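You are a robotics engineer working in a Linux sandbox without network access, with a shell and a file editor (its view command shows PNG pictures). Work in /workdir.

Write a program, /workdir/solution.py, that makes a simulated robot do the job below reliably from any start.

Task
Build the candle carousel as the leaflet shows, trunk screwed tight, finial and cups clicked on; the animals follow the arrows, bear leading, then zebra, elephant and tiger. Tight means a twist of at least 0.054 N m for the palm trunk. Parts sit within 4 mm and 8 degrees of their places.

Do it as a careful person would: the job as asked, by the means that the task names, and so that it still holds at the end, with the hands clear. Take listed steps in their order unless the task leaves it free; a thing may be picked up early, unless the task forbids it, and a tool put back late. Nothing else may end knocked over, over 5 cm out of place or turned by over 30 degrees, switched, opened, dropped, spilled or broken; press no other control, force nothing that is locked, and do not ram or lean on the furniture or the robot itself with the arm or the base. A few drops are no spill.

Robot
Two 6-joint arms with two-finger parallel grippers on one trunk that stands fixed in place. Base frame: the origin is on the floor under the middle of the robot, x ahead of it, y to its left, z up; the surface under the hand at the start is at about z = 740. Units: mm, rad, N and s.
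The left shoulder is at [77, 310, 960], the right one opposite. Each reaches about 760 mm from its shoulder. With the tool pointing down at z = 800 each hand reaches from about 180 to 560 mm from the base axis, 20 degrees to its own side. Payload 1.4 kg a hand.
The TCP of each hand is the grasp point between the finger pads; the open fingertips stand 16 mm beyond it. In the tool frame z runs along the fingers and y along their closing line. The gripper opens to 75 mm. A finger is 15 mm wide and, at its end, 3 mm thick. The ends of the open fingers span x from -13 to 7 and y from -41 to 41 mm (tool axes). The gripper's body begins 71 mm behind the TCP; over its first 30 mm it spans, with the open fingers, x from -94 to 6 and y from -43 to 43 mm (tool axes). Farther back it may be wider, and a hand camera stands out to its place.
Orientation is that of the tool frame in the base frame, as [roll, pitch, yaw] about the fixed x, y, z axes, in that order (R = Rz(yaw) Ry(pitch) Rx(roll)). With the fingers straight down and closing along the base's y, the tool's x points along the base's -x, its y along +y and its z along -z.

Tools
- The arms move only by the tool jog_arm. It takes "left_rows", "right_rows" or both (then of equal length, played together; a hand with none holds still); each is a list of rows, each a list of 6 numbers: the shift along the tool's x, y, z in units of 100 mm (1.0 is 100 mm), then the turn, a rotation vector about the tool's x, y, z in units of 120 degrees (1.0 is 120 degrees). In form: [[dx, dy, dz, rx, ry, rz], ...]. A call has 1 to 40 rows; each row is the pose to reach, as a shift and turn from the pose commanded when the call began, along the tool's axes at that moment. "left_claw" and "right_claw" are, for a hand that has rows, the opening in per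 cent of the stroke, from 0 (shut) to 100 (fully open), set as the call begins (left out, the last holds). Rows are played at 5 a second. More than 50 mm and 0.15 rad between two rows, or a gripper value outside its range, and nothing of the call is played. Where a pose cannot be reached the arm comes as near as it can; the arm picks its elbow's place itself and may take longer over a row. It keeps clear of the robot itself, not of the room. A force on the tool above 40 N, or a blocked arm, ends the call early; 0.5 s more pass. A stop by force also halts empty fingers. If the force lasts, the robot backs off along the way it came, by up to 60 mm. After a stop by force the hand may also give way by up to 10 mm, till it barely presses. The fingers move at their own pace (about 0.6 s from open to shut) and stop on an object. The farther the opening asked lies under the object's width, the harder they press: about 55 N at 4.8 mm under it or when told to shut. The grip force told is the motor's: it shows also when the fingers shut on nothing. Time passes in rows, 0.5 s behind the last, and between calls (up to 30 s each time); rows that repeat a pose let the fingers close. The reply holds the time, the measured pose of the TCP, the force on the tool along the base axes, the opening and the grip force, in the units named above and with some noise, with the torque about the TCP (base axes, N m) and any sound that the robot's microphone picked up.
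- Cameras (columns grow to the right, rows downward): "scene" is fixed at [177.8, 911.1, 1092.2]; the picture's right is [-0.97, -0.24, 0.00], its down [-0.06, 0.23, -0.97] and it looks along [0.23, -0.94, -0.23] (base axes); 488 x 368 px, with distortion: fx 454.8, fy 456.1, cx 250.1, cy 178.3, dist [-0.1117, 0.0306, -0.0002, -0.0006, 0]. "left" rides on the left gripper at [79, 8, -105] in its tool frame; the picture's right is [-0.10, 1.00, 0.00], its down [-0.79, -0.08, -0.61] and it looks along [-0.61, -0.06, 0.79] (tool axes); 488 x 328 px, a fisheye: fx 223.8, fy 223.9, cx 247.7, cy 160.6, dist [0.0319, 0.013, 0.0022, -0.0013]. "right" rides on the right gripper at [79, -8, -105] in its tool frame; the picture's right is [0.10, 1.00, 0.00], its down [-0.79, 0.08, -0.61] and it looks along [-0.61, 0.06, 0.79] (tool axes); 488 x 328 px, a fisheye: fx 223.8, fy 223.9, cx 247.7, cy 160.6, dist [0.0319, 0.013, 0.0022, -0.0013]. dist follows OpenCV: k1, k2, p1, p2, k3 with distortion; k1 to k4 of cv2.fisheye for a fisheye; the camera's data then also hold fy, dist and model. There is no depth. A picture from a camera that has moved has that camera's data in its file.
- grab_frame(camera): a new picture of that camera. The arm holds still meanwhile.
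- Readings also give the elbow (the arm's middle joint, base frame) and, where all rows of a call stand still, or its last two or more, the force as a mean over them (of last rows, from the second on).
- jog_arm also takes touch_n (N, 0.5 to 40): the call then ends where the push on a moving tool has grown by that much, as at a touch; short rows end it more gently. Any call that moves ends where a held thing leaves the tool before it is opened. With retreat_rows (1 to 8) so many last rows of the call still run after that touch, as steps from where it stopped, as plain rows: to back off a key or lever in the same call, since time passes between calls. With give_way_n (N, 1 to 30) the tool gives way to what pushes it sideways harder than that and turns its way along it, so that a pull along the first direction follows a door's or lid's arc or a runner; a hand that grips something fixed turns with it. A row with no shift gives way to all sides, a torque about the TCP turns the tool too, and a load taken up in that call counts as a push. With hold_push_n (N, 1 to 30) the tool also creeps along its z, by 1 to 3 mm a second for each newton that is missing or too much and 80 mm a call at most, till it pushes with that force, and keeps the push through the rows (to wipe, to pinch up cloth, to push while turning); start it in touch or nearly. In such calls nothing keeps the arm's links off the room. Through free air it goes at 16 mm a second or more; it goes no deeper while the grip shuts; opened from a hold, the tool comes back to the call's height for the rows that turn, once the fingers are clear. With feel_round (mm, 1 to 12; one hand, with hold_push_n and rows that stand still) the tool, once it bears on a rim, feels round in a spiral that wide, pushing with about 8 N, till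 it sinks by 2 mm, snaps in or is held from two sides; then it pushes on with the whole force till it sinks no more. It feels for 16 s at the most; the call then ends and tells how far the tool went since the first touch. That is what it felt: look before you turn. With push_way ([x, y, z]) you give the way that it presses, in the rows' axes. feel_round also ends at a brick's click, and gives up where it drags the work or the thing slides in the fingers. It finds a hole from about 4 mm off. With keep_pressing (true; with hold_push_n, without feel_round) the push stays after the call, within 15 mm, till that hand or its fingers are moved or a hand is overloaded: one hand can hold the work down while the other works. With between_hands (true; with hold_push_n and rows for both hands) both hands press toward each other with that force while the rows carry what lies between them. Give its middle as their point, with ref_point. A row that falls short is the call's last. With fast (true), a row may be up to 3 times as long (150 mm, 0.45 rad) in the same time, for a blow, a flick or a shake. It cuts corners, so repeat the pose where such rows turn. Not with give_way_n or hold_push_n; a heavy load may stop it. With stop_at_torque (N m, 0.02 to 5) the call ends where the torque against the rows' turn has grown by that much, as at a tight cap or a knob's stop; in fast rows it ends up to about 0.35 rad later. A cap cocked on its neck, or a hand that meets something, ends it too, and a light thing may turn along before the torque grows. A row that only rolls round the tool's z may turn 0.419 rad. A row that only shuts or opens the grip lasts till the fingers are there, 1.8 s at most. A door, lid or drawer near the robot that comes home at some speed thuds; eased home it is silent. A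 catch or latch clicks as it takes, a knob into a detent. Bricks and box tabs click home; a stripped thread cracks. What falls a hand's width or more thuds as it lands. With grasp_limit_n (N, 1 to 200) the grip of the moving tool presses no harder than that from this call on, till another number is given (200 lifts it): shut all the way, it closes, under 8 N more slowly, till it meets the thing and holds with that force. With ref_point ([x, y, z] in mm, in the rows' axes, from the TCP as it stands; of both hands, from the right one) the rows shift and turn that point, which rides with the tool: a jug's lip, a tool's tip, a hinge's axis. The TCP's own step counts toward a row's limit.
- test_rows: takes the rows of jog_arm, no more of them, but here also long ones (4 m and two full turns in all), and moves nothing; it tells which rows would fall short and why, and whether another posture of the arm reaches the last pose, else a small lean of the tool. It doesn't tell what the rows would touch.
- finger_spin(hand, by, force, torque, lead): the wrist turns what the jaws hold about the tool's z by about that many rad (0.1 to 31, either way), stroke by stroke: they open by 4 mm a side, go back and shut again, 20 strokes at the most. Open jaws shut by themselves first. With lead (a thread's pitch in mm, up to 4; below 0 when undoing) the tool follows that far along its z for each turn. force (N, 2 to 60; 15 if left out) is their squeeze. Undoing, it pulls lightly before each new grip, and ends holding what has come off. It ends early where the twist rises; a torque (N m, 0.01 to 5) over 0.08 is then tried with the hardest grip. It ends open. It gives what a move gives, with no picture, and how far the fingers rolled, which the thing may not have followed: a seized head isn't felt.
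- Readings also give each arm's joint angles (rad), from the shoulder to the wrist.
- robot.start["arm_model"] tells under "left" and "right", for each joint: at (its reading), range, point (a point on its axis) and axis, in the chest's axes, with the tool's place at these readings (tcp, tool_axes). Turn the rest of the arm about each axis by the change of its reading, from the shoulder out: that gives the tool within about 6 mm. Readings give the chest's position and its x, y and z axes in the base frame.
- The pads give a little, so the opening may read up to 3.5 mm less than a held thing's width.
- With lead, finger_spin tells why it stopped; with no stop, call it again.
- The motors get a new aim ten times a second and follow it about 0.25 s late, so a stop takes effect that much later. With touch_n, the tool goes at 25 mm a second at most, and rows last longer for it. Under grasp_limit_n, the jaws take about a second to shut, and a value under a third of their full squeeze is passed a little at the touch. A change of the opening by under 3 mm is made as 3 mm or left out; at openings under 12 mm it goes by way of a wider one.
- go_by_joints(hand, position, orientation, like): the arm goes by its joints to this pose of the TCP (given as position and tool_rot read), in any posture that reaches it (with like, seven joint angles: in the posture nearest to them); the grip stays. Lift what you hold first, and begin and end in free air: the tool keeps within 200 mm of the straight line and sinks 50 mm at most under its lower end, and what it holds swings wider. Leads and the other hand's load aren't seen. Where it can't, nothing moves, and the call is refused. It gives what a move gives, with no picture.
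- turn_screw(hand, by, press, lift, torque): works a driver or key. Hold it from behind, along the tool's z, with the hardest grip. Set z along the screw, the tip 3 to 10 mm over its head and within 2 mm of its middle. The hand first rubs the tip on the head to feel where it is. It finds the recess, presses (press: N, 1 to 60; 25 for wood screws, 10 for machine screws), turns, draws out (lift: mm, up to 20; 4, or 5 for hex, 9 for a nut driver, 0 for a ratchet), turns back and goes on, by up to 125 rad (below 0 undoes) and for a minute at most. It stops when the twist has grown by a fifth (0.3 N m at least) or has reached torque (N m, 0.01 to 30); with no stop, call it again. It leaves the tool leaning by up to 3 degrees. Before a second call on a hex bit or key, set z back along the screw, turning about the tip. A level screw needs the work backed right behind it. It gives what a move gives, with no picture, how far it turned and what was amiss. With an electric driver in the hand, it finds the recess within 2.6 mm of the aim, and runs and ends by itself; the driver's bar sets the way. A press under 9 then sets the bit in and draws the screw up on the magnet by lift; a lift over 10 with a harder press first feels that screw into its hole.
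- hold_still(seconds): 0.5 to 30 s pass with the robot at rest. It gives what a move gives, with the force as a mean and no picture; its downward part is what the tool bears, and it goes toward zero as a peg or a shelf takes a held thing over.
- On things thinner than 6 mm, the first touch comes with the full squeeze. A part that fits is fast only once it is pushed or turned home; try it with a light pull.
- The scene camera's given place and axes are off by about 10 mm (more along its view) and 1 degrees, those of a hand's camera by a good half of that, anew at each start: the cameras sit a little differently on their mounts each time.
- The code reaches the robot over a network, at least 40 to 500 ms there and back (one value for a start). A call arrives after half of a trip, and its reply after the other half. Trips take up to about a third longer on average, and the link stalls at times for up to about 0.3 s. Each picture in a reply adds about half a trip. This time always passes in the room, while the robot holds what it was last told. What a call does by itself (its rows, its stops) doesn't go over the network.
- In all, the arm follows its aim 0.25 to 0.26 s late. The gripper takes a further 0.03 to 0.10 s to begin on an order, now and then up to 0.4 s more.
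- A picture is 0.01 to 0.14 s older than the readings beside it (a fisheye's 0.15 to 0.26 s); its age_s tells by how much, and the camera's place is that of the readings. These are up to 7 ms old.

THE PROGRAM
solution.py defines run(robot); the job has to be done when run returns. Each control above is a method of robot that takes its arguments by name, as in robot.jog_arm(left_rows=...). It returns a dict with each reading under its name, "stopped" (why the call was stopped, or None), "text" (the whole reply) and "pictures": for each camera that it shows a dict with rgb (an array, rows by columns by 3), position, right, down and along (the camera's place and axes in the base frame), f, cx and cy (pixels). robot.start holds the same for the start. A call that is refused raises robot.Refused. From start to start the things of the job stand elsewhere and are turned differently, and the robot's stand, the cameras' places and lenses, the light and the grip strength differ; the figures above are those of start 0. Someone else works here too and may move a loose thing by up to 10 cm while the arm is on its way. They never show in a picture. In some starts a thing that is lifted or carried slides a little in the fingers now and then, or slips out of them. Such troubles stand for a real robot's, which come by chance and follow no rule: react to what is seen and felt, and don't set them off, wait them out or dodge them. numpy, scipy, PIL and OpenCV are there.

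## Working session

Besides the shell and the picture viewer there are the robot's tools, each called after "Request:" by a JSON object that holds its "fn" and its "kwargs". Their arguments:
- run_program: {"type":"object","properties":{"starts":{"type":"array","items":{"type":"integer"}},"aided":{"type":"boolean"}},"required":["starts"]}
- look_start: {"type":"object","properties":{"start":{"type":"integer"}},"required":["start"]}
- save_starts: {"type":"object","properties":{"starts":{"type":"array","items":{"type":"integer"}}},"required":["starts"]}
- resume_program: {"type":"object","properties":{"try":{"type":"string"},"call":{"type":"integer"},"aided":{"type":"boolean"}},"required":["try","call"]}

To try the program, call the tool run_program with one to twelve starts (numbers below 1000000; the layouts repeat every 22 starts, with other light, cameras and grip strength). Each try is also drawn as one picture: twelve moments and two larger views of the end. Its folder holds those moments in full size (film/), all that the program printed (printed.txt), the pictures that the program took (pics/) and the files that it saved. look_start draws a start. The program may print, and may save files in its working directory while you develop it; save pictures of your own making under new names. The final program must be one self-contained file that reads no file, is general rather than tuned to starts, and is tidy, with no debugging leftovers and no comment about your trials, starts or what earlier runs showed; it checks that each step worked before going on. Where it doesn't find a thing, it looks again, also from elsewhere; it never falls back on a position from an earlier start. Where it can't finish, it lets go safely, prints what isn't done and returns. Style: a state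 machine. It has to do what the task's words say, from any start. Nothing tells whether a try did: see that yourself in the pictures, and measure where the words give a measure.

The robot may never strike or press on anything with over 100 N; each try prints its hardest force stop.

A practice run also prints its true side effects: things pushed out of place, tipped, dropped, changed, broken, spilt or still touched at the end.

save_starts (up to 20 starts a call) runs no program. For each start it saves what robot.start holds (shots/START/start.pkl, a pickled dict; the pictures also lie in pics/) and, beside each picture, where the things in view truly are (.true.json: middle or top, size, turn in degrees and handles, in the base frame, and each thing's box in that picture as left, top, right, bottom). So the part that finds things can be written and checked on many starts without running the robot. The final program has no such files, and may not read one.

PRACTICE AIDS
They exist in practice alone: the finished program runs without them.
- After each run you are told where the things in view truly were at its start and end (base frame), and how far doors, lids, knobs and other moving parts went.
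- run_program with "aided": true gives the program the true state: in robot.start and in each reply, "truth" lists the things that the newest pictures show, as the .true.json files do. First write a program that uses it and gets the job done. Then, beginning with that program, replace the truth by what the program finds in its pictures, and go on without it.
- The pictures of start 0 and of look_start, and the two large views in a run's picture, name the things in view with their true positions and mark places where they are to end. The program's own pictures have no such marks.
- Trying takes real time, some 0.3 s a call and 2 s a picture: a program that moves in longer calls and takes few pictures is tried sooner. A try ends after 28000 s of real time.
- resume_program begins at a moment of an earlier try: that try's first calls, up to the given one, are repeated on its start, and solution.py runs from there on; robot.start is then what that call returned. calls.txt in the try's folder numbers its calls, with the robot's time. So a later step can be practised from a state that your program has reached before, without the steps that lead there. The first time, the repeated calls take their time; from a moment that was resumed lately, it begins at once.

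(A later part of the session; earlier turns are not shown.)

```bash
cd /workdir; cat src/m_main.py
```

```text
# ------------------------------------------------------------ the state machine

CLICK_PUSHES = {"finial": (22.0, 28.0, 32.0), "cup": (27.0, 34.0, 34.0)}   # N
RUNNING_PUSH = 7.0    # N; keeps the turntable still while the trunk's thread runs
TIGHT_PUSH = 24.0     # N; under it the turntable turns along only at a twist of some 0.09 N m
PATIENCE = 12         # attempts at one step

# The left hand's poses for the survey (x, y, z, and yaw, pitch and roll in degrees); the right hand mirrors them.
TOUR = np.array([(290, 330, 960, 0, -12, 0), (420, 330, 950, 0, 0, 0), (550, 320, 950, 0, 22, 0), (520, 200, 960, -20, 30, 25),
                 (400, 230, 950, -80, 5, 0), (300, 130, 950, -30, -5, 0), (430, 110, 960, -25, 8, -20), (550, 100, 960, -20, 42, 0),
                 (420, 170, 950, 30, 18, 15), (370, 170, 960, 70, 5, -10), (330, 270, 1000, 0, 30, -25),
                 (300, 20, 1000, -35, 25, 20), (400, 0, 980, -60, 35, 0), (470, 260, 1090, 0, 35, 0)], float)
TABLE_LOW, TABLE_HIGH = np.array([140.0, -600]), np.array([800.0, 300])
SEARCH_SPOTS = np.array([(x, y, TABLE) for y in (-390, -220, -20, 150) for x in (290, 450, 620)])


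class Builder:
    """Each state is a method that gives the next state; any trouble leads to recover."""

    def __init__(self, robot):
        self.link = Link(robot)
        self.room = Room(self.link.arms)
        self.hands = {arm.side: Hand(arm, self.room) for arm in self.link.arms}
        self.hand = self.hands["right"]   # the one at work
        self.part = self.held = self.target = self.trouble = None
        self.last_seen, self.unchecked, self.shunned, self.attempts = None, None, [], 0

    def run(self):
        state = self.survey
        while state:
            try:
                state = state()
            except Trouble as trouble:
                print(f"{state.__name__}: {trouble}")
                self.trouble, self.attempts = trouble, self.attempts + 1
                state = self.recover if self.attempts < PATIENCE else self.finish

    def put_to_work(self, side):
        self.hand = self.hands[side]
        self.hand.partner().park()
        return self.hand

    def look_at(self, point, count, thing=None):
        return self.put_to_work("left" if point[1] > 0 else "right").overview(point, count, thing)

    def step_done(self):
        self.held, self.shunned, self.attempts = None, [], 0
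        return self.choose

    def survey(self):
        """Pictures the table with both hands, calibrates the arms by these pictures and finds the things."""
        room, shots = self.room, []
        calibrations = [arm.calibration for arm in room.arms]
        for arm in room.arms:
            arm.measure_mount(self.link.robot.start)
            arm.anchor()
            arm.swing(PARK[arm.side], PARK_AXES)
        for arm, mirror in zip(room.arms, (-1, 1)):
            for pose in TOUR * [1, mirror, 1, mirror, 1, mirror]:
                arm.swing(pose[:3], tool_axes(*np.radians(pose[3:])))
                shots.append(arm.look())
            arm.swing(PARK[arm.side], PARK_AXES)
        calibrate(shots, calibrations)
        for calibration in calibrations:
            calibration.table_hue = table_hue([shot for shot in shots if shot.side == calibration.side])
        room.things = []
        take_stock(room, Chart(shots, TABLE_LOW, TABLE_HIGH), BIG_THINGS, rise=3)
        if not (room.named("base") and room.named("rack")):
            raise Trouble("the base or the rack is not in sight")
        level_by(room.things, shots, calibrations)
        take_stock(room, Chart(shots, TABLE_LOW, TABLE_HIGH), SMALL_THINGS)
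        refit_all(room.things, shots, 2.5)
        level_by(room.things, shots, calibrations)
        room.clutter = Clutter(shots, room.things)
        for arm in room.arms:
            arm.locate()
            arm.anchor()
        return self.step_done()

    def choose(self):
        """Takes up the first of the leaflet's steps that is not done."""
        room, base = self.room, self.room.named("base")[0]
        if self.attempts >= PATIENCE:
            return self.finish
        for name, count in STEPS.items():
            seated = [part for part in room.named(name) if part.seat]
            loose = [part for part in room.named(name) if not part.seat]
            self.part = next((part for part in seated if name in PROUD and not part.fast), None)
            if self.part:
                return self.screw if name == "trunk" else self.click
            if len(seated) < count:
                if name == "cup" and len(seated) >= 2 and range_of(base.position) > FAR_RANGE and norm(plan_tow(room, base)[1]):
                    return self.tow
                if len(seated) + len(loose) < count and (self.last_seen is not None or not loose):
                    return self.search
                self.part = min(loose, key=lambda part: norm(part.position - base.position))
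                return self.plan
        return self.inspect

    def plan(self):
        """Settles the next move; as the carousel grows, parts that it would hem in are brought forward."""
        room, seats = self.room, free_seats(self.room, self.part.name)
        if self.part.name == "bear" and len(seats) > 1:
            price_pockets(room, seats)
        early = self.part.name in ("turntable", "trunk") and self.attempts < PATIENCE / 2 and stranded(room)
        self.part, arm, self.held, self.target = (plan_fetch(room, early, self.shunned) if early
                                                  else plan_transfer(room, self.part, seats, self.shunned))
        self.put_to_work(arm.side)
        return self.pick

    def pick(self):
        self.hand.pick(self.part, self.held)
        return self.insert if isinstance(self.target, Seat) else self.set_down

    def set_down(self):
        self.room.fetched.append(self.hand.set_down(self.target))
        self.held, self.attempts = None, self.attempts + 1
        return self.choose

    def insert(self):
        clicks = self.link.clicks
        self.hand.insert(self.target)
        self.part = self.hand.release()
        self.seat_part(self.target)
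        self.part.fast = self.link.clicks > clicks and self.part.name in CLICK_PUSHES
        return self.verify

    def seat_part(self, seat):
        part = self.part
        if part.name == "turntable":
            seat.yaw = part.yaw() - seat.host.yaw()
        part.seat, part.shape = seat, SEATED_SHAPES.get(part.name, part.shape)
        part.take(seat.thing())

    def verify(self):
        """Lets go of a seated part and sees that it sits well."""
        shots = self.hand.leave(self.part, self.held.width + DROP_SLACK)
        return self.step_done() if sight_on_seat(self.room, self.part, self.part.seat, shots)[1] else self.look_again

    def look_again(self):
        """Looks from more sides at a part that may not sit well; if it does not, it counts as loose, or as missing."""
        part = self.part
        seen, sits = sight_on_seat(self.room, part, part.seat, self.look_at(part.middle(), 4, part))
        if sits:
            return self.step_done()
        part.seat, part.fast, part.shape = None, False, SHAPES[part.name]
        if seen is None:
            raise Lost(part)
        part.take(seen)
        raise Trouble(f"the {part.name} does not sit well")

    def click(self):
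        """Grips a seated cup or finial anew and pushes it down till it is heard to click."""
        pushes = CLICK_PUSHES[self.part.name]
        arm, self.held = plan_grip(self.room, self.part, pushes[-1], self.shunned)
        self.put_to_work(arm.side).grasp(self.part, self.held, DROP_SLACK, (0, 14))
        clicks = self.link.clicks
        for push in pushes:
            arm.follow(np.tile(arm.true_joints, (5, 1)), push)
            trace("pushed", push, arm.tcp - arm.goal[0], arm.force, self.link.clicks - clicks)
            if self.link.clicks > clicks:
                self.part.fast = True
                return self.verify
        raise Trouble(f"the {self.part.name} does not click")

    def screw(self):
        """Runs the trunk down, stroke by stroke, then turns on under a hard push till the turntable goes along."""
        arm, self.held, axes, angle = plan_strokes(self.room, self.part, TIGHT_PUSH)
        hand, opening = self.put_to_work(arm.side), self.held.width + PICK_SLACK
        centre = hand.grasp(self.part, self.held, PICK_SLACK, LIFTS, (self.part.axes.T @ axes @ self.held.axes)[None]).position
        push = RUNNING_PUSH
        for _ in range(int(14 * np.pi / angle)):
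            follow_turntable(self.room, [arm.look()])
            hand.swivel(centre, -angle, push)
            arm.grip(opening)
            hand.swivel(centre, angle)
            went_along = follow_turntable(self.room, [arm.look()]) < -angle / 2
            if went_along and push == TIGHT_PUSH:
                self.part.fast = True
                return self.verify
            push = TIGHT_PUSH if went_along else push
            arm.settle(1.0, 1)
            hand.close_on(self.held, opening)
        raise Trouble("the trunk does not get tight")

    def tow(self):
        """Draws the carousel nearer by a clicked cup, so that the far studs come within reach."""
        room, base = self.room, self.room.named("base")[0]
        self.attempts += 1
        self.part, shift = plan_tow(room, base)
        arm, self.held = plan_grip(room, self.part, 0.0, self.shunned)
        hand = self.put_to_work(arm.side)
        hand.grasp(self.part, self.held, DROP_SLACK, (0, 14))
        start, path = arm.tcp, arm.line(arm.tcp + shift, arm.goal[1], 6)
        free = np.logical_and.accumulate(room.clear(arm, path, arm.width + DROP_SLACK, skip=room.carousel()))
        if not free.any():
            raise Trouble("no room to draw the carousel nearer")
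        arm.follow(path[free], learn=False)
        arm.relax()
        trace("towed", shift, arm.tcp - start, free.mean())
        room.correct(base, towed(base, self.part, (arm.tcp - start) * [1, 1, 0]))
        relocate(room, base, hand.leave(self.part, self.held.width + DROP_SLACK))
        self.held = None
        return self.choose

    def search(self):
        """Looks for what is missing: around the place where it was last seen, else all over the table."""
        room, place, self.last_seen = self.room, self.last_seen, None
        count = len(room.things)
        if place is not None:
            spot = np.r_[place[:2], TABLE + 10]
            take_stock(room, Chart(self.look_at(spot, 4), spot[:2] - 170, spot[:2] + 170), BIG_THINGS + SMALL_THINGS)
        else:
            shots = [shot for spot in SEARCH_SPOTS for shot in self.look_at(spot, 2 + self.attempts % 2)]
            take_stock(room, Chart(shots, TABLE_LOW, TABLE_HIGH), BIG_THINGS + SMALL_THINGS)
            self.attempts += 3 * (len(room.things) == count)
        return self.choose

    def find_carousel(self):
        self.picture_carousel()
        return self.choose

    def picture_carousel(self):
        """Finds the base anew, and how far the turntable has turned; gives the pictures."""
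        room, base = self.room, self.room.named("base")[0]
        shots = self.look_at(base.point([0, 0, 40]), 5)
        loose = [thing for thing in room.things if thing not in room.carousel()]
        seen = sight(room, base, shots) or next(iter(Chart(shots, base.position[:2] - 230, base.position[:2] + 230).find(["base"], loose)), None)
        if seen is None:
            raise Lost(base)
        room.correct(base, seen.moved(axes=rot_z(base.yaw() + wrap(seen.yaw() - base.yaw(), np.pi / 2))))
        for turntable in room.named("turntable"):
            if turntable.seat:
                follow_turntable(room, shots)
                guesses = [(turntable.moved(axes=rot_z(angle) @ turntable.axes), doubt(1, 0.1, 0.6)) for angle in (0, -0.3, 0.3, -0.6, 0.6)]
                room.correct(turntable, best_fit(guesses, shots, room.others(turntable)))
        return shots

    def recover(self):
        """Frees the hand after a trouble, and takes note of what has gone astray."""
        room, arm, lost = self.room, self.hand.arm, getattr(self.trouble, "thing", None)
        if room.clutter is None:
            return self.survey
        self.link.call("hold_still", seconds=0.5)
        if self.held and not lost:
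            self.shunned.append((arm.side, self.held))
        if arm.held and is_empty(arm, arm.held):
            print(f"the {arm.held.name} has slipped out of the fingers")
            part, arm.held = arm.load(), None
            if isinstance(self.target, Seat) and norm((part.position - self.target.thing().position)[:2]) < 8:
                self.part = part
                room.things.append(part)
                self.seat_part(self.target)
                return self.verify
            self.last_seen = part.middle()
        self.free_hand()
        self.held = None
        if lost in room.carousel():
            return self.find_carousel
        if lost in room.things:
            room.things.remove(lost)
            self.last_seen = lost.middle()
        return self.choose

    def free_hand(self):
        """Sets a held part down where that is easiest, as it hangs if need be, or opens the fingers."""
        room, arm = self.room, self.hand.arm
        if arm.held:
            rests = rests_for(room, self.part) + [self.part]
            askew = rests_for(room, self.part, [arm.load().axes])
            costs = [Holds.single(arm.held, leans=DROP_LEANS).options(room, arm, rest, DROP_SLACK, LIFTS)[0].min()
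                     + norm(rest.position - arm.tcp) / 100 + 5 * (rest.axes[2, 2] < 0.9) + 30 * (rest in askew) for rest in rests + askew]
            self.hand.set_down((rests + askew)[np.argmin(costs)])
        elif self.held and arm.width < self.held.width + 3:
            arm.relax()
            arm.grip(self.held.width + DROP_SLACK)

    def inspect(self):
        """Looks the finished carousel over for parts that have come out of their seats."""
        if self.unchecked is None:
            shots = self.picture_carousel()
            self.unchecked = [part for part in self.room.carousel() if part.name in (*ANIMALS, "candle")
                              and not sight_on_seat(self.room, part, part.seat, shots)[1]]
        if not self.unchecked:
            return self.finish
        self.part = self.unchecked.pop()
        return self.look_again

    def finish(self):
        """Takes the hands clear, and tells what is left undone."""
        for step in (self.free_hand, self.hand.partner().park, self.hand.park) if self.room.clutter else ():
            try:
                step()
            except Trouble as trouble:
                print(f"finish: {trouble}")
        done = Counter(part.name for part in self.room.things if part.seat and (part.fast or part.name not in PROUD))
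        undone = Counter(STEPS) - done
        print("not done: " + ", ".join(undone.elements()) if undone else "the carousel is built")


def run(robot):
    Builder(robot).run()
```

```bash
cd /workdir; cat src/f_arm.py src/g_room.py
```

```text
# -------------------------------------------------------------------- arms

STIFFNESS = np.array([82, 100, 60, 9, 9, 6.5])           # of the joints' motors, N m per rad
FRICTION = np.array([5, 9, 12, 13, 7, 6]) * 1e-3         # how far a moving joint usually trails its aim, rad
STEP = np.array([0.8, 0.9, 1.0, 1.2, 1.5, 3.0]) * 1e-3   # smaller joint moves are not worth trying
FIRST_JOINT = np.eye(6)[0]


class Trouble(Exception):
    """A step did not go as it should."""


class OutOfReach(Trouble):
    """A hand has no way to a pose."""


class Link:
    """The robot's controls; keeps the arms' readings and counts the clicks that were heard."""

    def __init__(self, robot):
        self.robot, self.clicks = robot, 0
        self.arms = [Arm(self, side) for side in SIDES]
        for arm in self.arms:
            arm.read(robot.start)

    def call(self, control, **arguments):
        try:
            reply = getattr(self.robot, control)(**arguments)
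        except self.robot.Refused as refusal:
            raise Trouble(f"{control} was refused: {refusal}") from refusal
        if "t" in reply:
            self.clicks += "snap" in (reply.get("heard") or "")
            for arm in self.arms:
                arm.read(reply)
        return reply


class Arm:
    """Moves one hand to true poses, making up for its calibration, softness and friction."""

    def __init__(self, link, side):
        self.link, self.side, self.calibration = link, side, Calibration(side)
        self.joints, self.goal, self.play, self.camera_ahead = None, None, 0.0, 0.0
        self.lag = np.array([-FRICTION, FRICTION]) / 2
        self.way = np.zeros(6, int)
        self.held = None   # the part in the fingers, placed in the tool's axes

    def read(self, reply):
        q, way = reply[self.side + "_joint angles"], 1 if self.side == "right" else -1
        joints = np.array([way * q[0], q[1], q[3] - np.pi / 2, q[4] - np.pi / 2, -way * (q[5] - np.pi / 2), -way * q[6]])
        if self.joints is None:
            self.joints, self.aim = joints, joints
        self.play = np.clip(self.play - (joints[0] - self.joints[0]), -PLAY, PLAY)
        self.joints, self.width = joints, reply[self.side + "_width"]
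        self.force = np.array(reply[self.side + "_contact_force"])  # DBG
        self.locate()

    def locate(self):
        self.true_joints = self.calibration.true_joints(self.joints + FIRST_JOINT * self.play)
        self.tcp, self.tool = self.calibration.forward(self.true_joints)

    def load(self):
        """The held part at its place in the room."""
        return self.held.moved(self.tcp + self.tool @ self.held.position, self.tool @ self.held.axes)

    def solve(self, positions, axes):
        """True joint angles for poses, and whether the arm gets there."""
        joints, reach = self.calibration.inverse(np.asarray(positions, float), axes)
        return joints, (reach > 1.5) & (travel_left(joints - self.calibration.values[:6]) > 0.04)

    def within_reach(self, positions, axes):
        """Places of the TCP, drawn toward the shoulder as far as they must be."""
        lack = np.maximum(4 - self.calibration.inverse(positions, axes)[1], 0)
        return positions + 1.2 * lack[..., None] * unit((SHOULDER[self.side] - positions) * [1, 1, 0])

    def line(self, position, axes, pace):
        """True joint angles along a straight line to a pose, in steps of pace mm."""
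        twist = turn_between(self.tool, axes)
        count = int(max(1, np.ceil(norm(position - self.tcp) / pace), np.ceil(norm(twist) / 0.1)))
        shares = np.arange(1, count + 1)[:, None] / count
        path, reached = self.solve(self.tcp + (position - self.tcp) * shares, turn(twist * shares) @ self.tool)
        if not reached[-1]:
            raise OutOfReach(f"the {self.side} hand cannot reach {np.round(position)}")
        return path

    def drive(self, aims, opening=None):
        """Plays motor aims, in rows that the robot takes."""
        claw = {} if opening is None else {self.side + "_claw": float(np.clip(opening / 0.75, 0, 100))}
        aims = in_steps(self.side, np.vstack([self.aim, aims]), 45, 0.14)
        for first in range(0, len(aims), 40):
            origin, axes = forward(self.side, self.aim)
            places, tools = forward(self.side, aims[first:first + 40])
            rows = np.c_[(places - origin) @ axes / 100, turn_between(np.eye(3), axes.T @ tools) / np.radians(120)]
            reply = self.link.call("jog_arm", **{self.side + "_rows": rows.tolist()}, **claw)
            self.aim = aims[first:first + 40][-1]
            if reply["stopped"] or "out of reach" in reply["text"]:
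                self.aim, self.goal = self.joints, (self.tcp, self.tool)
                raise Trouble(reply["stopped"]) if reply["stopped"] else OutOfReach(f"the {self.side} hand fell short")

    def give(self, true_joints, push):
        """How far the motors' aims must lead for the tool to push down with so many newtons."""
        return -push * jacobian(self.side, true_joints)[..., 2, :] / 1000 * (1 / STIFFNESS + SAG)

    def follow(self, path, push=0.0, learn=True):
        """Goes through true joint angles, each joint led by its friction, and pushing down with so many newtons."""
        self.goal = self.calibration.forward(path[-1])
        at, aim, aims, moved = self.joints + FIRST_JOINT * self.play, self.aim, [], np.zeros(6, bool)
        for wanted in self.calibration.motor_joints(path):
            moving = np.abs(wanted - at) > STEP
            self.way = np.where(moving, wanted > at, self.way)
            lead = self.lag[self.way, range(6)] + FIRST_JOINT * (2 * self.way - 1) * PLAY
            at, aim, moved = np.where(moving, wanted, at), np.where(moving, wanted + lead, aim), moved | moving
            aims.append(aim)
        if push:
            aims = list(np.array(aims) + self.give(path, push)) + aims[-1:]
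        self.drive(aims + aims[-1:])
        if learn and not push:
            seen = np.clip(self.aim - self.joints, -3 * FRICTION, 3 * FRICTION)
            self.lag[self.way, range(6)] += 0.4 * moved * (seen - self.lag[self.way, range(6)])

    def glide(self, position, axes=None, pace=15.0, learn=True):
        self.follow(self.line(position, self.goal[1] if axes is None else axes, pace), learn=learn)

    def settle(self, tolerance, tries=3):
        goal = self.goal
        for _ in range(tries):
            if norm((goal[0] - self.tcp) * [1, 1, 0.5]) > tolerance:
                self.glide(*goal)
        return self.tcp - goal[0]

    def relax(self):
        """Takes back whatever the motors lead by beyond their friction."""
        easy = np.clip(self.aim, self.joints - 0.7 * FRICTION, self.joints + 0.7 * FRICTION)
        self.drive(np.linspace(self.aim, easy, 4)[[1, 2, 3, 3]])

    def grip(self, opening):
        self.drive([self.aim], opening)

    def anchor(self):
        """Commands the pose that the hand has, in free air, by the robot's own means, so that the motors' aim is known."""
        aim = self.joints
        position, axes = forward(self.side, aim)
        self.link.call("go_by_joints", hand=self.side, position=position.tolist(),
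                       orientation=Rotation.from_matrix(axes).as_euler("xyz").tolist())
        self.aim, self.goal = aim, (self.tcp, self.tool)

    def swing(self, position, axes):
        """Goes straight by its joints to a pose, high over everything."""
        self.follow(in_steps(self.side, [self.true_joints, self.solve(position, axes)[0]], 44, 0.13), learn=False)

    def measure_mount(self, reply):
        """Notes how far the place that is told for the camera lies ahead of the usual one."""
        picture = reply["pictures"][self.side]
        self.camera_ahead = (tool_of_picture(self.side, picture)[0] - reply[self.side + "_position"]) @ picture["along"]

    def look(self):
        """A picture, taken anew if the arm was not yet at rest; its camera's place is steadier than the readings."""
        for _ in range(4):
            picture = self.link.call("grab_frame", camera=self.side)["pictures"][self.side]
            position, axes = tool_of_picture(self.side, picture)
            position -= self.camera_ahead * np.asarray(picture["along"])
            if norm(position - forward(self.side, self.joints)[0]) < 2.5:
                break
            trace("moving", position - forward(self.side, self.joints)[0])
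            self.link.call("hold_still", seconds=0.5)
        joints = inverse(self.side, position, axes)[0] + FIRST_JOINT * self.play
        return Shot(picture["rgb"], Lens(picture), self.calibration, joints, self.width)


def in_steps(side, corners, shift, swing):
    """Joint angles on the way from the first of some corners through the others, in bounded steps of tool and joints."""
    steps = []
    for start, end in zip(corners, corners[1:]):
        count = int(np.abs(end - start)[:3].max() / swing * 1.3) + 1
        while True:
            between = np.linspace(start, end, count + 1)
            places, tools = forward(side, between)
            excess = max(norm(np.diff(places, axis=0)).max() / shift, norm(turn_between(tools[:-1], tools[1:])).max() / swing)
            if excess <= 1:
                break
            count = int(np.ceil(count * excess))
        steps.append(between[1:])
    return np.vstack(steps)

# ---------------------------------------------------------- room for the arms

AMPLE = 20.0   # gaps wider than this all count the same, mm
WIDE_OPEN = 75.0


def row_of_balls(start, end, count, radius):
    return np.c_[np.linspace(start, end, count), np.full(count, radius)]


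def finger_balls():
    """Small balls over the finger on the tool's +y side, when it is shut."""
    balls = []
    for z in (14.5, 10, 5, -1, -8, -16, -25, -35, -45, -54):
        back, thick = (np.interp(-z, -FINGER[:, 0], FINGER[:, k]) for k in (1, 2))
        count = int(np.ceil((FINGER_FRONT - back) / (8 - min(z, 0) / 4))) + 1
        balls.append(row_of_balls([back + 1.5, thick - 1.5, z], [FINGER_FRONT - 1.5, thick - 1.5, z], count, 1.5))
        if z < -5:
            balls.append(row_of_balls([back + 1.5, 1.5, z], [FINGER_FRONT - 1.5, 1.5, z], 2, 1.5))
    return np.vstack(balls)


FINGER_BALLS = finger_balls()
PALM_BALLS = np.vstack([row_of_balls([-82, y, -72], [-6, y, -72], 5, 14) for y in (-32, -11, 11, 32)]
                       + [row_of_balls([-44, 0, -100], [-44, 0, -190], 5, 31), [-82, 0, -98, 20],
                          row_of_balls([-5, 0, -123], [62, 0, -123], 7, 8)])
CAMERA_BALLS = np.array([[0, -4, -9, 15.5], [2, 0, -20, 17], [0, 4, -9, 15.5]])


def hand_balls(side, width):
    """Balls (x, y, z, radius) that fill a hand, in the tool's axes; the camera's come last."""
    finger = FINGER_BALLS + [0, width / 2, 0, 0]
    return np.vstack([finger, finger * [1, -1, 1, 1], PALM_BALLS, CAMERA_BALLS + np.r_[MOUNT[side][0], 0]])


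def link_balls(side, joints):
    """Centres and radii of balls that fill the wrist motor, the forearm and the upper arm."""
    origins, joint_axes, _, _ = chain(side, joints)
    shoulder, elbow, hinge, wrist = np.moveaxis(origins[:, 1:5], 1, 0)
    centres = [wrist + 48 * joint_axes[:, 4], *np.linspace(hinge, elbow, 7), *np.linspace(elbow, shoulder, 6)[1:-1]]
    return np.stack(centres, 1), np.r_[38.0, [46] * 11]


BODY = [Thing("body", [65, 0, 450], shape=Shape(block(200, 880, 400, plain=True)))] + [
    Thing("shoulder", SHOULDER[side] - [0, 0, 110], shape=Shape(rod(66, 160, plain=True))) for side in SIDES]
PARK, PARK_AXES = {"right": np.array([280.0, -320, 1000]), "left": np.array([280.0, 380, 1000])}, tool_axes(0.0, 0.26)
IDLE_HAND = {side: Thing("hand", PARK[other] + PARK_AXES @ [5, 0, 16], PARK_AXES @ DOWN, Shape(block(200, 125, 260, plain=True)))
             for side, other in zip(SIDES, SIDES[::-1])}
HANDY_RANGE, FAR_RANGE = 460.0, 495.0   # of the base from the right shoulder; beyond the second its far studs are out of reach


def range_of(position):
    return norm((position - SHOULDER["right"])[..., :2])


def wind_up(arm, joints, push):
    """How poor postures are for pushing down: the motors' aim must lead far, and yet be a pose that the robot takes."""
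    aims = joints + arm.give(joints, push)
    tcp, tool = forward(arm.side, aims)
    balls = hand_balls(arm.side, 20)[2 * len(FINGER_BALLS):]
    links, link_radii = link_balls(arm.side, aims)
    centres = np.concatenate([tcp[:, None], tcp[:, None] + balls[:, :3] @ tool.mT, links[:, :8]], 1)
    gaps = BODY[0].distance(centres.reshape(-1, 3), 80).reshape(centres.shape[:2]) - np.r_[55, balls[:, 3], link_radii[:8]]
    allowed = (gaps > 8).all(1) & (travel_left(aims - arm.calibration.values[:6]) > 0.05)
    return np.where(allowed, (norm(tcp - forward(arm.side, joints)[0]) / 160) ** 2, np.inf)


class Bulk:
    """The room that an arm takes up as it stands, amply."""

    def __init__(self, arm):
        balls = np.vstack([hand_balls(arm.side, 0)[2 * len(FINGER_BALLS):], [[-5, 0, -5, 25], [-35, 0, -45, 40]]])
        links, radii = link_balls(arm.side, arm.true_joints[None])
        self.centres, self.radii = np.vstack([arm.tcp + balls[:, :3] @ arm.tool.T, links[0]]), np.r_[balls[:, 3], radii] + 15

    def distance(self, points, limit):
        low, high = self.centres.min(0) - self.radii.max(), self.centres.max(0) + self.radii.max()
        near, distance = norm(points - np.clip(points, low, high)) < limit, limit.copy()
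        distance[near] = np.minimum((spatial.distance.cdist(points[near], self.centres) - self.radii).min(1), limit[near])
        return distance


class Room:
    """The things on the table, and the room that they leave the arms; plans take the idle arm for parked."""

    def __init__(self, arms):
        self.arms, self.things, self.clutter, self.fetched = arms, [], None, []

    def named(self, name):
        return [thing for thing in self.things if thing.name == name]

    def carousel(self):
        return [thing for thing in self.things if thing.seat or thing.name == "base"]

    def others(self, thing):
        """All that could hide a thing."""
        return [other for other in self.things if other is not thing] + [arm.load() for arm in self.arms if arm.held]

    def other_arm(self, arm):
        """The other arm as it stands, and what it holds."""
        other = self.arms[arm is self.arms[0]]
        return [Bulk(other), other.load()] if other.held else [Bulk(other)]

    def correct(self, thing, seen):
        """Takes note of where a thing was seen; the carousel moves as a whole."""
        if thing not in self.carousel():
            return thing.take(seen)
        base = self.named("base")[0]
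        base.position = base.position + (seen.position - thing.position) * [1, 1, 0]
        if thing is base:
            base.axes = rot_z(seen.yaw())
        elif thing.name == "turntable":
            thing.seat.yaw = seen.yaw() - base.yaw()
        for part in sorted(self.things, key=lambda part: part.position[2]):
            if part.seat:
                part.take(part.seat.thing())

    def leeway(self, points, skip=()):
        """How far some points on the table lie from everything else."""
        flat = np.c_[points.reshape(-1, 3)[:, :2], np.full(points.size // 3, TABLE + 5)]
        distance = np.minimum(flat[:, 0] - self.clutter.front, 90)
        for thing in [self.clutter] + self.things:
            if thing not in skip:
                distance = thing.distance(flat, distance.clip(0))
        return distance.reshape(points.shape[:-1])

    def free_spots(self, part):
        """Some handy places on the table where a part can rest with room about it, off the way that the base may be drawn."""
        grid = np.stack(np.meshgrid(np.arange(240, 520, 15.0), np.arange(-450, 220, 15.0), TABLE), -1).reshape(-1, 3)
        base = self.named("base")[0].position
        drawn = base - max(range_of(base) - HANDY_RANGE, 0) * unit((base - SHOULDER["right"]) * [1, 1, 0])
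        leeway = np.minimum(self.leeway(grid, [part]), norm(grid - drawn) - 115) - np.ptp(part.shape.box[:, :2], axis=0).max() / 2
        cramped = np.where(leeway > 12, 5 * np.maximum(55 - leeway, 0), np.inf)
        wishes = [(340, -320), (350, -130), (350, 0), (350, 160), (480, -330)]
        return grid[sorted({(norm(grid[:, :2] - wish) + cramped).argmin() for wish in wishes})]

    def gaps(self, arm, joints, width, load=None, skip=(), more=()):
        """For rows of true joint angles: each ball's gap to the nearest obstacle, and the gap it needs at least."""
        tcp, tool = arm.calibration.forward(joints)
        balls = hand_balls(arm.side, width)
        count = len(balls)
        if load is not None:
            balls = np.vstack([balls, np.c_[load.point(load.shape.skin), np.zeros(len(load.shape.skin))]])
        links, link_radii = link_balls(arm.side, joints)
        centres = np.concatenate([tcp[:, None] + balls[:, :3] @ tool.mT, links[:, :8]], 1)
        radii = np.r_[balls[:, 3], link_radii[:8]]
        points, limit = centres.reshape(-1, 3), np.tile(radii + AMPLE, len(joints))
        distance = np.minimum(points[:, 2] - TABLE, limit)
        for thing in (*BODY, *(more or [IDLE_HAND[arm.side]]), self.clutter, *self.things):
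            if thing not in skip:
                distance = thing.distance(points, distance.clip(0))
        gaps = distance.reshape(len(joints), -1) - radii
        own_arm = (norm(centres[:, count - 2, None] - links[:, 2:]) - link_radii[2:]).min(1) - radii[count - 2]
        gaps[:, count - 2] = np.minimum(gaps[:, count - 2], own_arm)
        return gaps, np.r_[np.interp(norm(balls[:, :3]), [15, 60, 130], [1.0, 2.5, 3.5]), [3.0] * 8]

    def clear(self, arm, joints, width, load=None, skip=(), margin=0.0):
        gaps, least = self.gaps(arm, joints, width, load, skip, self.other_arm(arm))
        return (gaps > np.maximum(least, margin)).all(1)

    def rate(self, arm, positions, axes, width, skip=(), push=0.0, spare=1.0):
        """How awkward poses are for an arm: infinite where they are out of reach, have no room or cannot push so hard.

        Plans keep something to spare, for things turning out a little otherwise.
        """
        joints, reach = arm.calibration.inverse(positions, axes)
        travel = travel_left(joints - arm.calibration.values[:6])
        cost = np.where((reach > 2 + 2 * spare) & (travel > 0.045 + 0.035 * spare), 0.0, np.inf)
        if push:
            cost[np.isfinite(cost)] = wind_up(arm, joints[np.isfinite(cost)], push)
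        usable = np.flatnonzero(np.isfinite(cost))
        for rows in np.array_split(usable, len(usable) // 400 + 1) if len(usable) else ():
            gaps, least = self.gaps(arm, joints[rows], width, skip=skip)
            tight = (np.maximum(1 - gaps / (4.5 * least), 0) ** 2).sum(1)
            strain = (3 * np.exp(-reach[rows] / 12) + 3 * np.exp(-travel[rows] / 0.15)
                      + 0.3 * joints[rows, 5] ** 2 + 0.8 * joints[rows, 4] ** 2)
            short = (least - gaps).max(1).clip(0)
            cost[rows] += np.where(short <= 1.3 * (1 - spare), 2 * np.sqrt(tight) + strain + 3 * short, np.inf)
        return cost

    def viewpoints(self, arm, target, count, rating):
        """Poses from which a hand's camera sees a point, from sides as different as can be.

        The rating tells how poor some places of the camera are.
        """
        yaws = bearing(target - SHOULDER[arm.side]) + np.linspace(-1.5, 1.5, 7)
        yaw, pitch, roll, aside, far = map(np.ravel, np.meshgrid(yaws, [-0.3, 0.1, 0.5, 0.9, 1.25], [-0.45, 0, 0.45],
                                                                 [-0.8, 0, 0.8], [170, 220, 280, 350]))
        axes, (mount, camera_axes) = tool_axes(yaw, pitch, roll), MOUNT[arm.side]
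        sights = -np.matvec(axes @ camera_axes, unit(np.outer(aside, [1, 0, 0]) + [0, -0.35, 1]))
        cameras = target + far[:, None] * sights
        places = cameras - axes @ mount
        costs = self.rate(arm, places, axes, WIDE_OPEN) + 2 * aside ** 2 + np.maximum(TABLE + 140 - places[:, 2], 0) / 30
        rows = np.flatnonzero(np.isfinite(costs) & (places[:, 2] > TABLE + 60) & (sights[:, 2] > 0))
        rows = rows[self.clear(arm, arm.solve(places[rows], axes[rows])[0], WIDE_OPEN, margin=16)] if len(rows) else rows
        costs, chosen = costs[rows] + rating(cameras[rows]), []
        while len(chosen) < min(count, len(rows)):
            chosen.append(rows[costs.argmin()])
            costs += 6 * np.exp(-(norm(sights[rows] - sights[chosen[-1]]) / 0.5) ** 2)
        return [(places[row], axes[row]) for row in sorted(chosen, key=lambda row: bearing(sights[row] @ rot_z(yaws[3] + np.pi)))]

    def hidden_share(self, cameras, thing, near, blockers):
        """For some places of a camera, how much of a thing's edges near a point lies behind blockers or a full hand."""
        points = thing.point(thing.shape.edges[:, 0])
        points = points[norm(points - near) < max(60, np.percentile(norm(points - near), 20))]
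        points = np.random.default_rng(0).choice(points, 24)
        origins, points = np.repeat(cameras, len(points), 0), np.tile(points, (len(cameras), 1))
        seen = unhidden(origins, points, blockers)
        for arm in self.arms:
            if arm.held:
                seen &= ~screened(finger_sheets(arm), points, unit(origins - points))
        return 1 - seen.reshape(len(cameras), 24).mean(1)


class Route:
    """A way for an arm, with what it holds, to a goal past all obstacles; the farther from its ends, the more room it keeps."""

    LEVERS = np.array([500, 500, 350, 240, 170, 100])   # mm per rad of each joint

    def __init__(self, room, arm, goal, width):
        self.arm, self.ends = arm, np.array([arm.true_joints, goal])
        self.gaps = partial(room.gaps, arm, width=width, load=arm.held, more=room.other_arm(arm))
        gaps, least = self.gaps(self.ends)
        self.floor = np.minimum(least, gaps - 0.5)
        self.places, self.tools = arm.calibration.forward(self.ends)

    def free_run(self, *corners, wary=False):
        """The postures along straight joint moves as far as there is room, and whether that is to the end.

        A wary run needs its full room as soon as it goes sideways.
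        """
        path = in_steps(self.arm.side, corners, 9, 0.06)
        places, tools = self.arm.calibration.forward(path)
        offsets, twists = places[:, None] - self.places, 70 * norm(norm(tools[:, None] - self.tools))
        more = 0.14 * (norm(offsets) + twists) + wary * (norm(offsets[..., :2]) + twists)
        need = np.minimum((self.floor + more[..., None]).min(1), 12)
        free = np.logical_and.accumulate((self.gaps(path)[0] > need).all(1))
        return path[free], free[-1]

    def over_the_top(self, wary):
        """Straight across, or up, across and down, no higher than need be."""
        near = norm(self.places[1] - self.places[0]) < 130
        for level in TABLE + np.r_[[0] * bool(near), 60:330:20]:
            rises = np.maximum(level - self.places[:, 2], 0)[:, None] * np.linspace(0, 1, 5)[:, None, None] * UP
            joints, reached = self.arm.solve(self.arm.within_reach(self.places + rises, self.tools), self.tools)
            corners = [self.ends[0], *joints[1:, 0], *joints[:0:-1, 1], self.ends[1]]
            if reached[1:][rises[1:, :, 2] > 0].all() and self.free_run(*corners, wary=wary)[1]:
                return corners
        return None

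    def by_search(self):
        """Grows a tree of free moves from each end, at random, till the two meet."""
        rng, trees = np.random.default_rng(), [[[end]] for end in self.ends]

        def grow(tree, wish):
            branch = min(tree, key=lambda branch: norm((branch[-1] - wish) * self.LEVERS))
            path, arrived = self.free_run(branch[-1], wish)
            if len(path):
                tree.append(branch + [path[-1 if arrived else len(path) * 3 // 4]])
            return arrived

        for attempt in range(1200):
            own, other = trees[attempt % 2], trees[1 - attempt % 2]
            place, tool = self.arm.calibration.forward(own[rng.integers(len(own))][-1])
            size, count = rng.choice([25, 60, 140]), len(own)
            wish, reached = self.arm.solve(place + size * (rng.normal(size=3) + 0.6 * UP), turn(rng.normal(size=3) * size / 350) @ tool)
            if reached:
                grow(own, wish)
            if len(own) > count and grow(other, own[-1][-1]):
                return self.shortened(trees[0][-1] + trees[1][-1][-2::-1])
        raise OutOfReach(f"no way for the {self.arm.side} hand")

    def shortened(self, corners):
        if len(corners) < 3:
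            return corners
        skip = next((k for k in range(len(corners) - 1, 1, -1) if self.free_run(corners[0], corners[k])[1]), 1)
        return corners[:1] + self.shortened(corners[skip:])

    def path(self):
        """True joint angles in rows that are the shorter, the less room there is."""
        path = in_steps(self.arm.side, self.over_the_top(True) or self.over_the_top(False) or self.by_search(), 5, 0.02)
        places, tools = self.arm.calibration.forward(path)
        steps = np.maximum(norm(np.diff(places, axis=0)), 200 * norm(norm(np.diff(tools, axis=0))))
        rows = np.cumsum(steps / np.clip(1.8 * self.gaps(path[1:])[0].min(1), 10, 36))
        return path[np.r_[np.flatnonzero(np.diff(np.floor(rows))) + 1, -1]]
```

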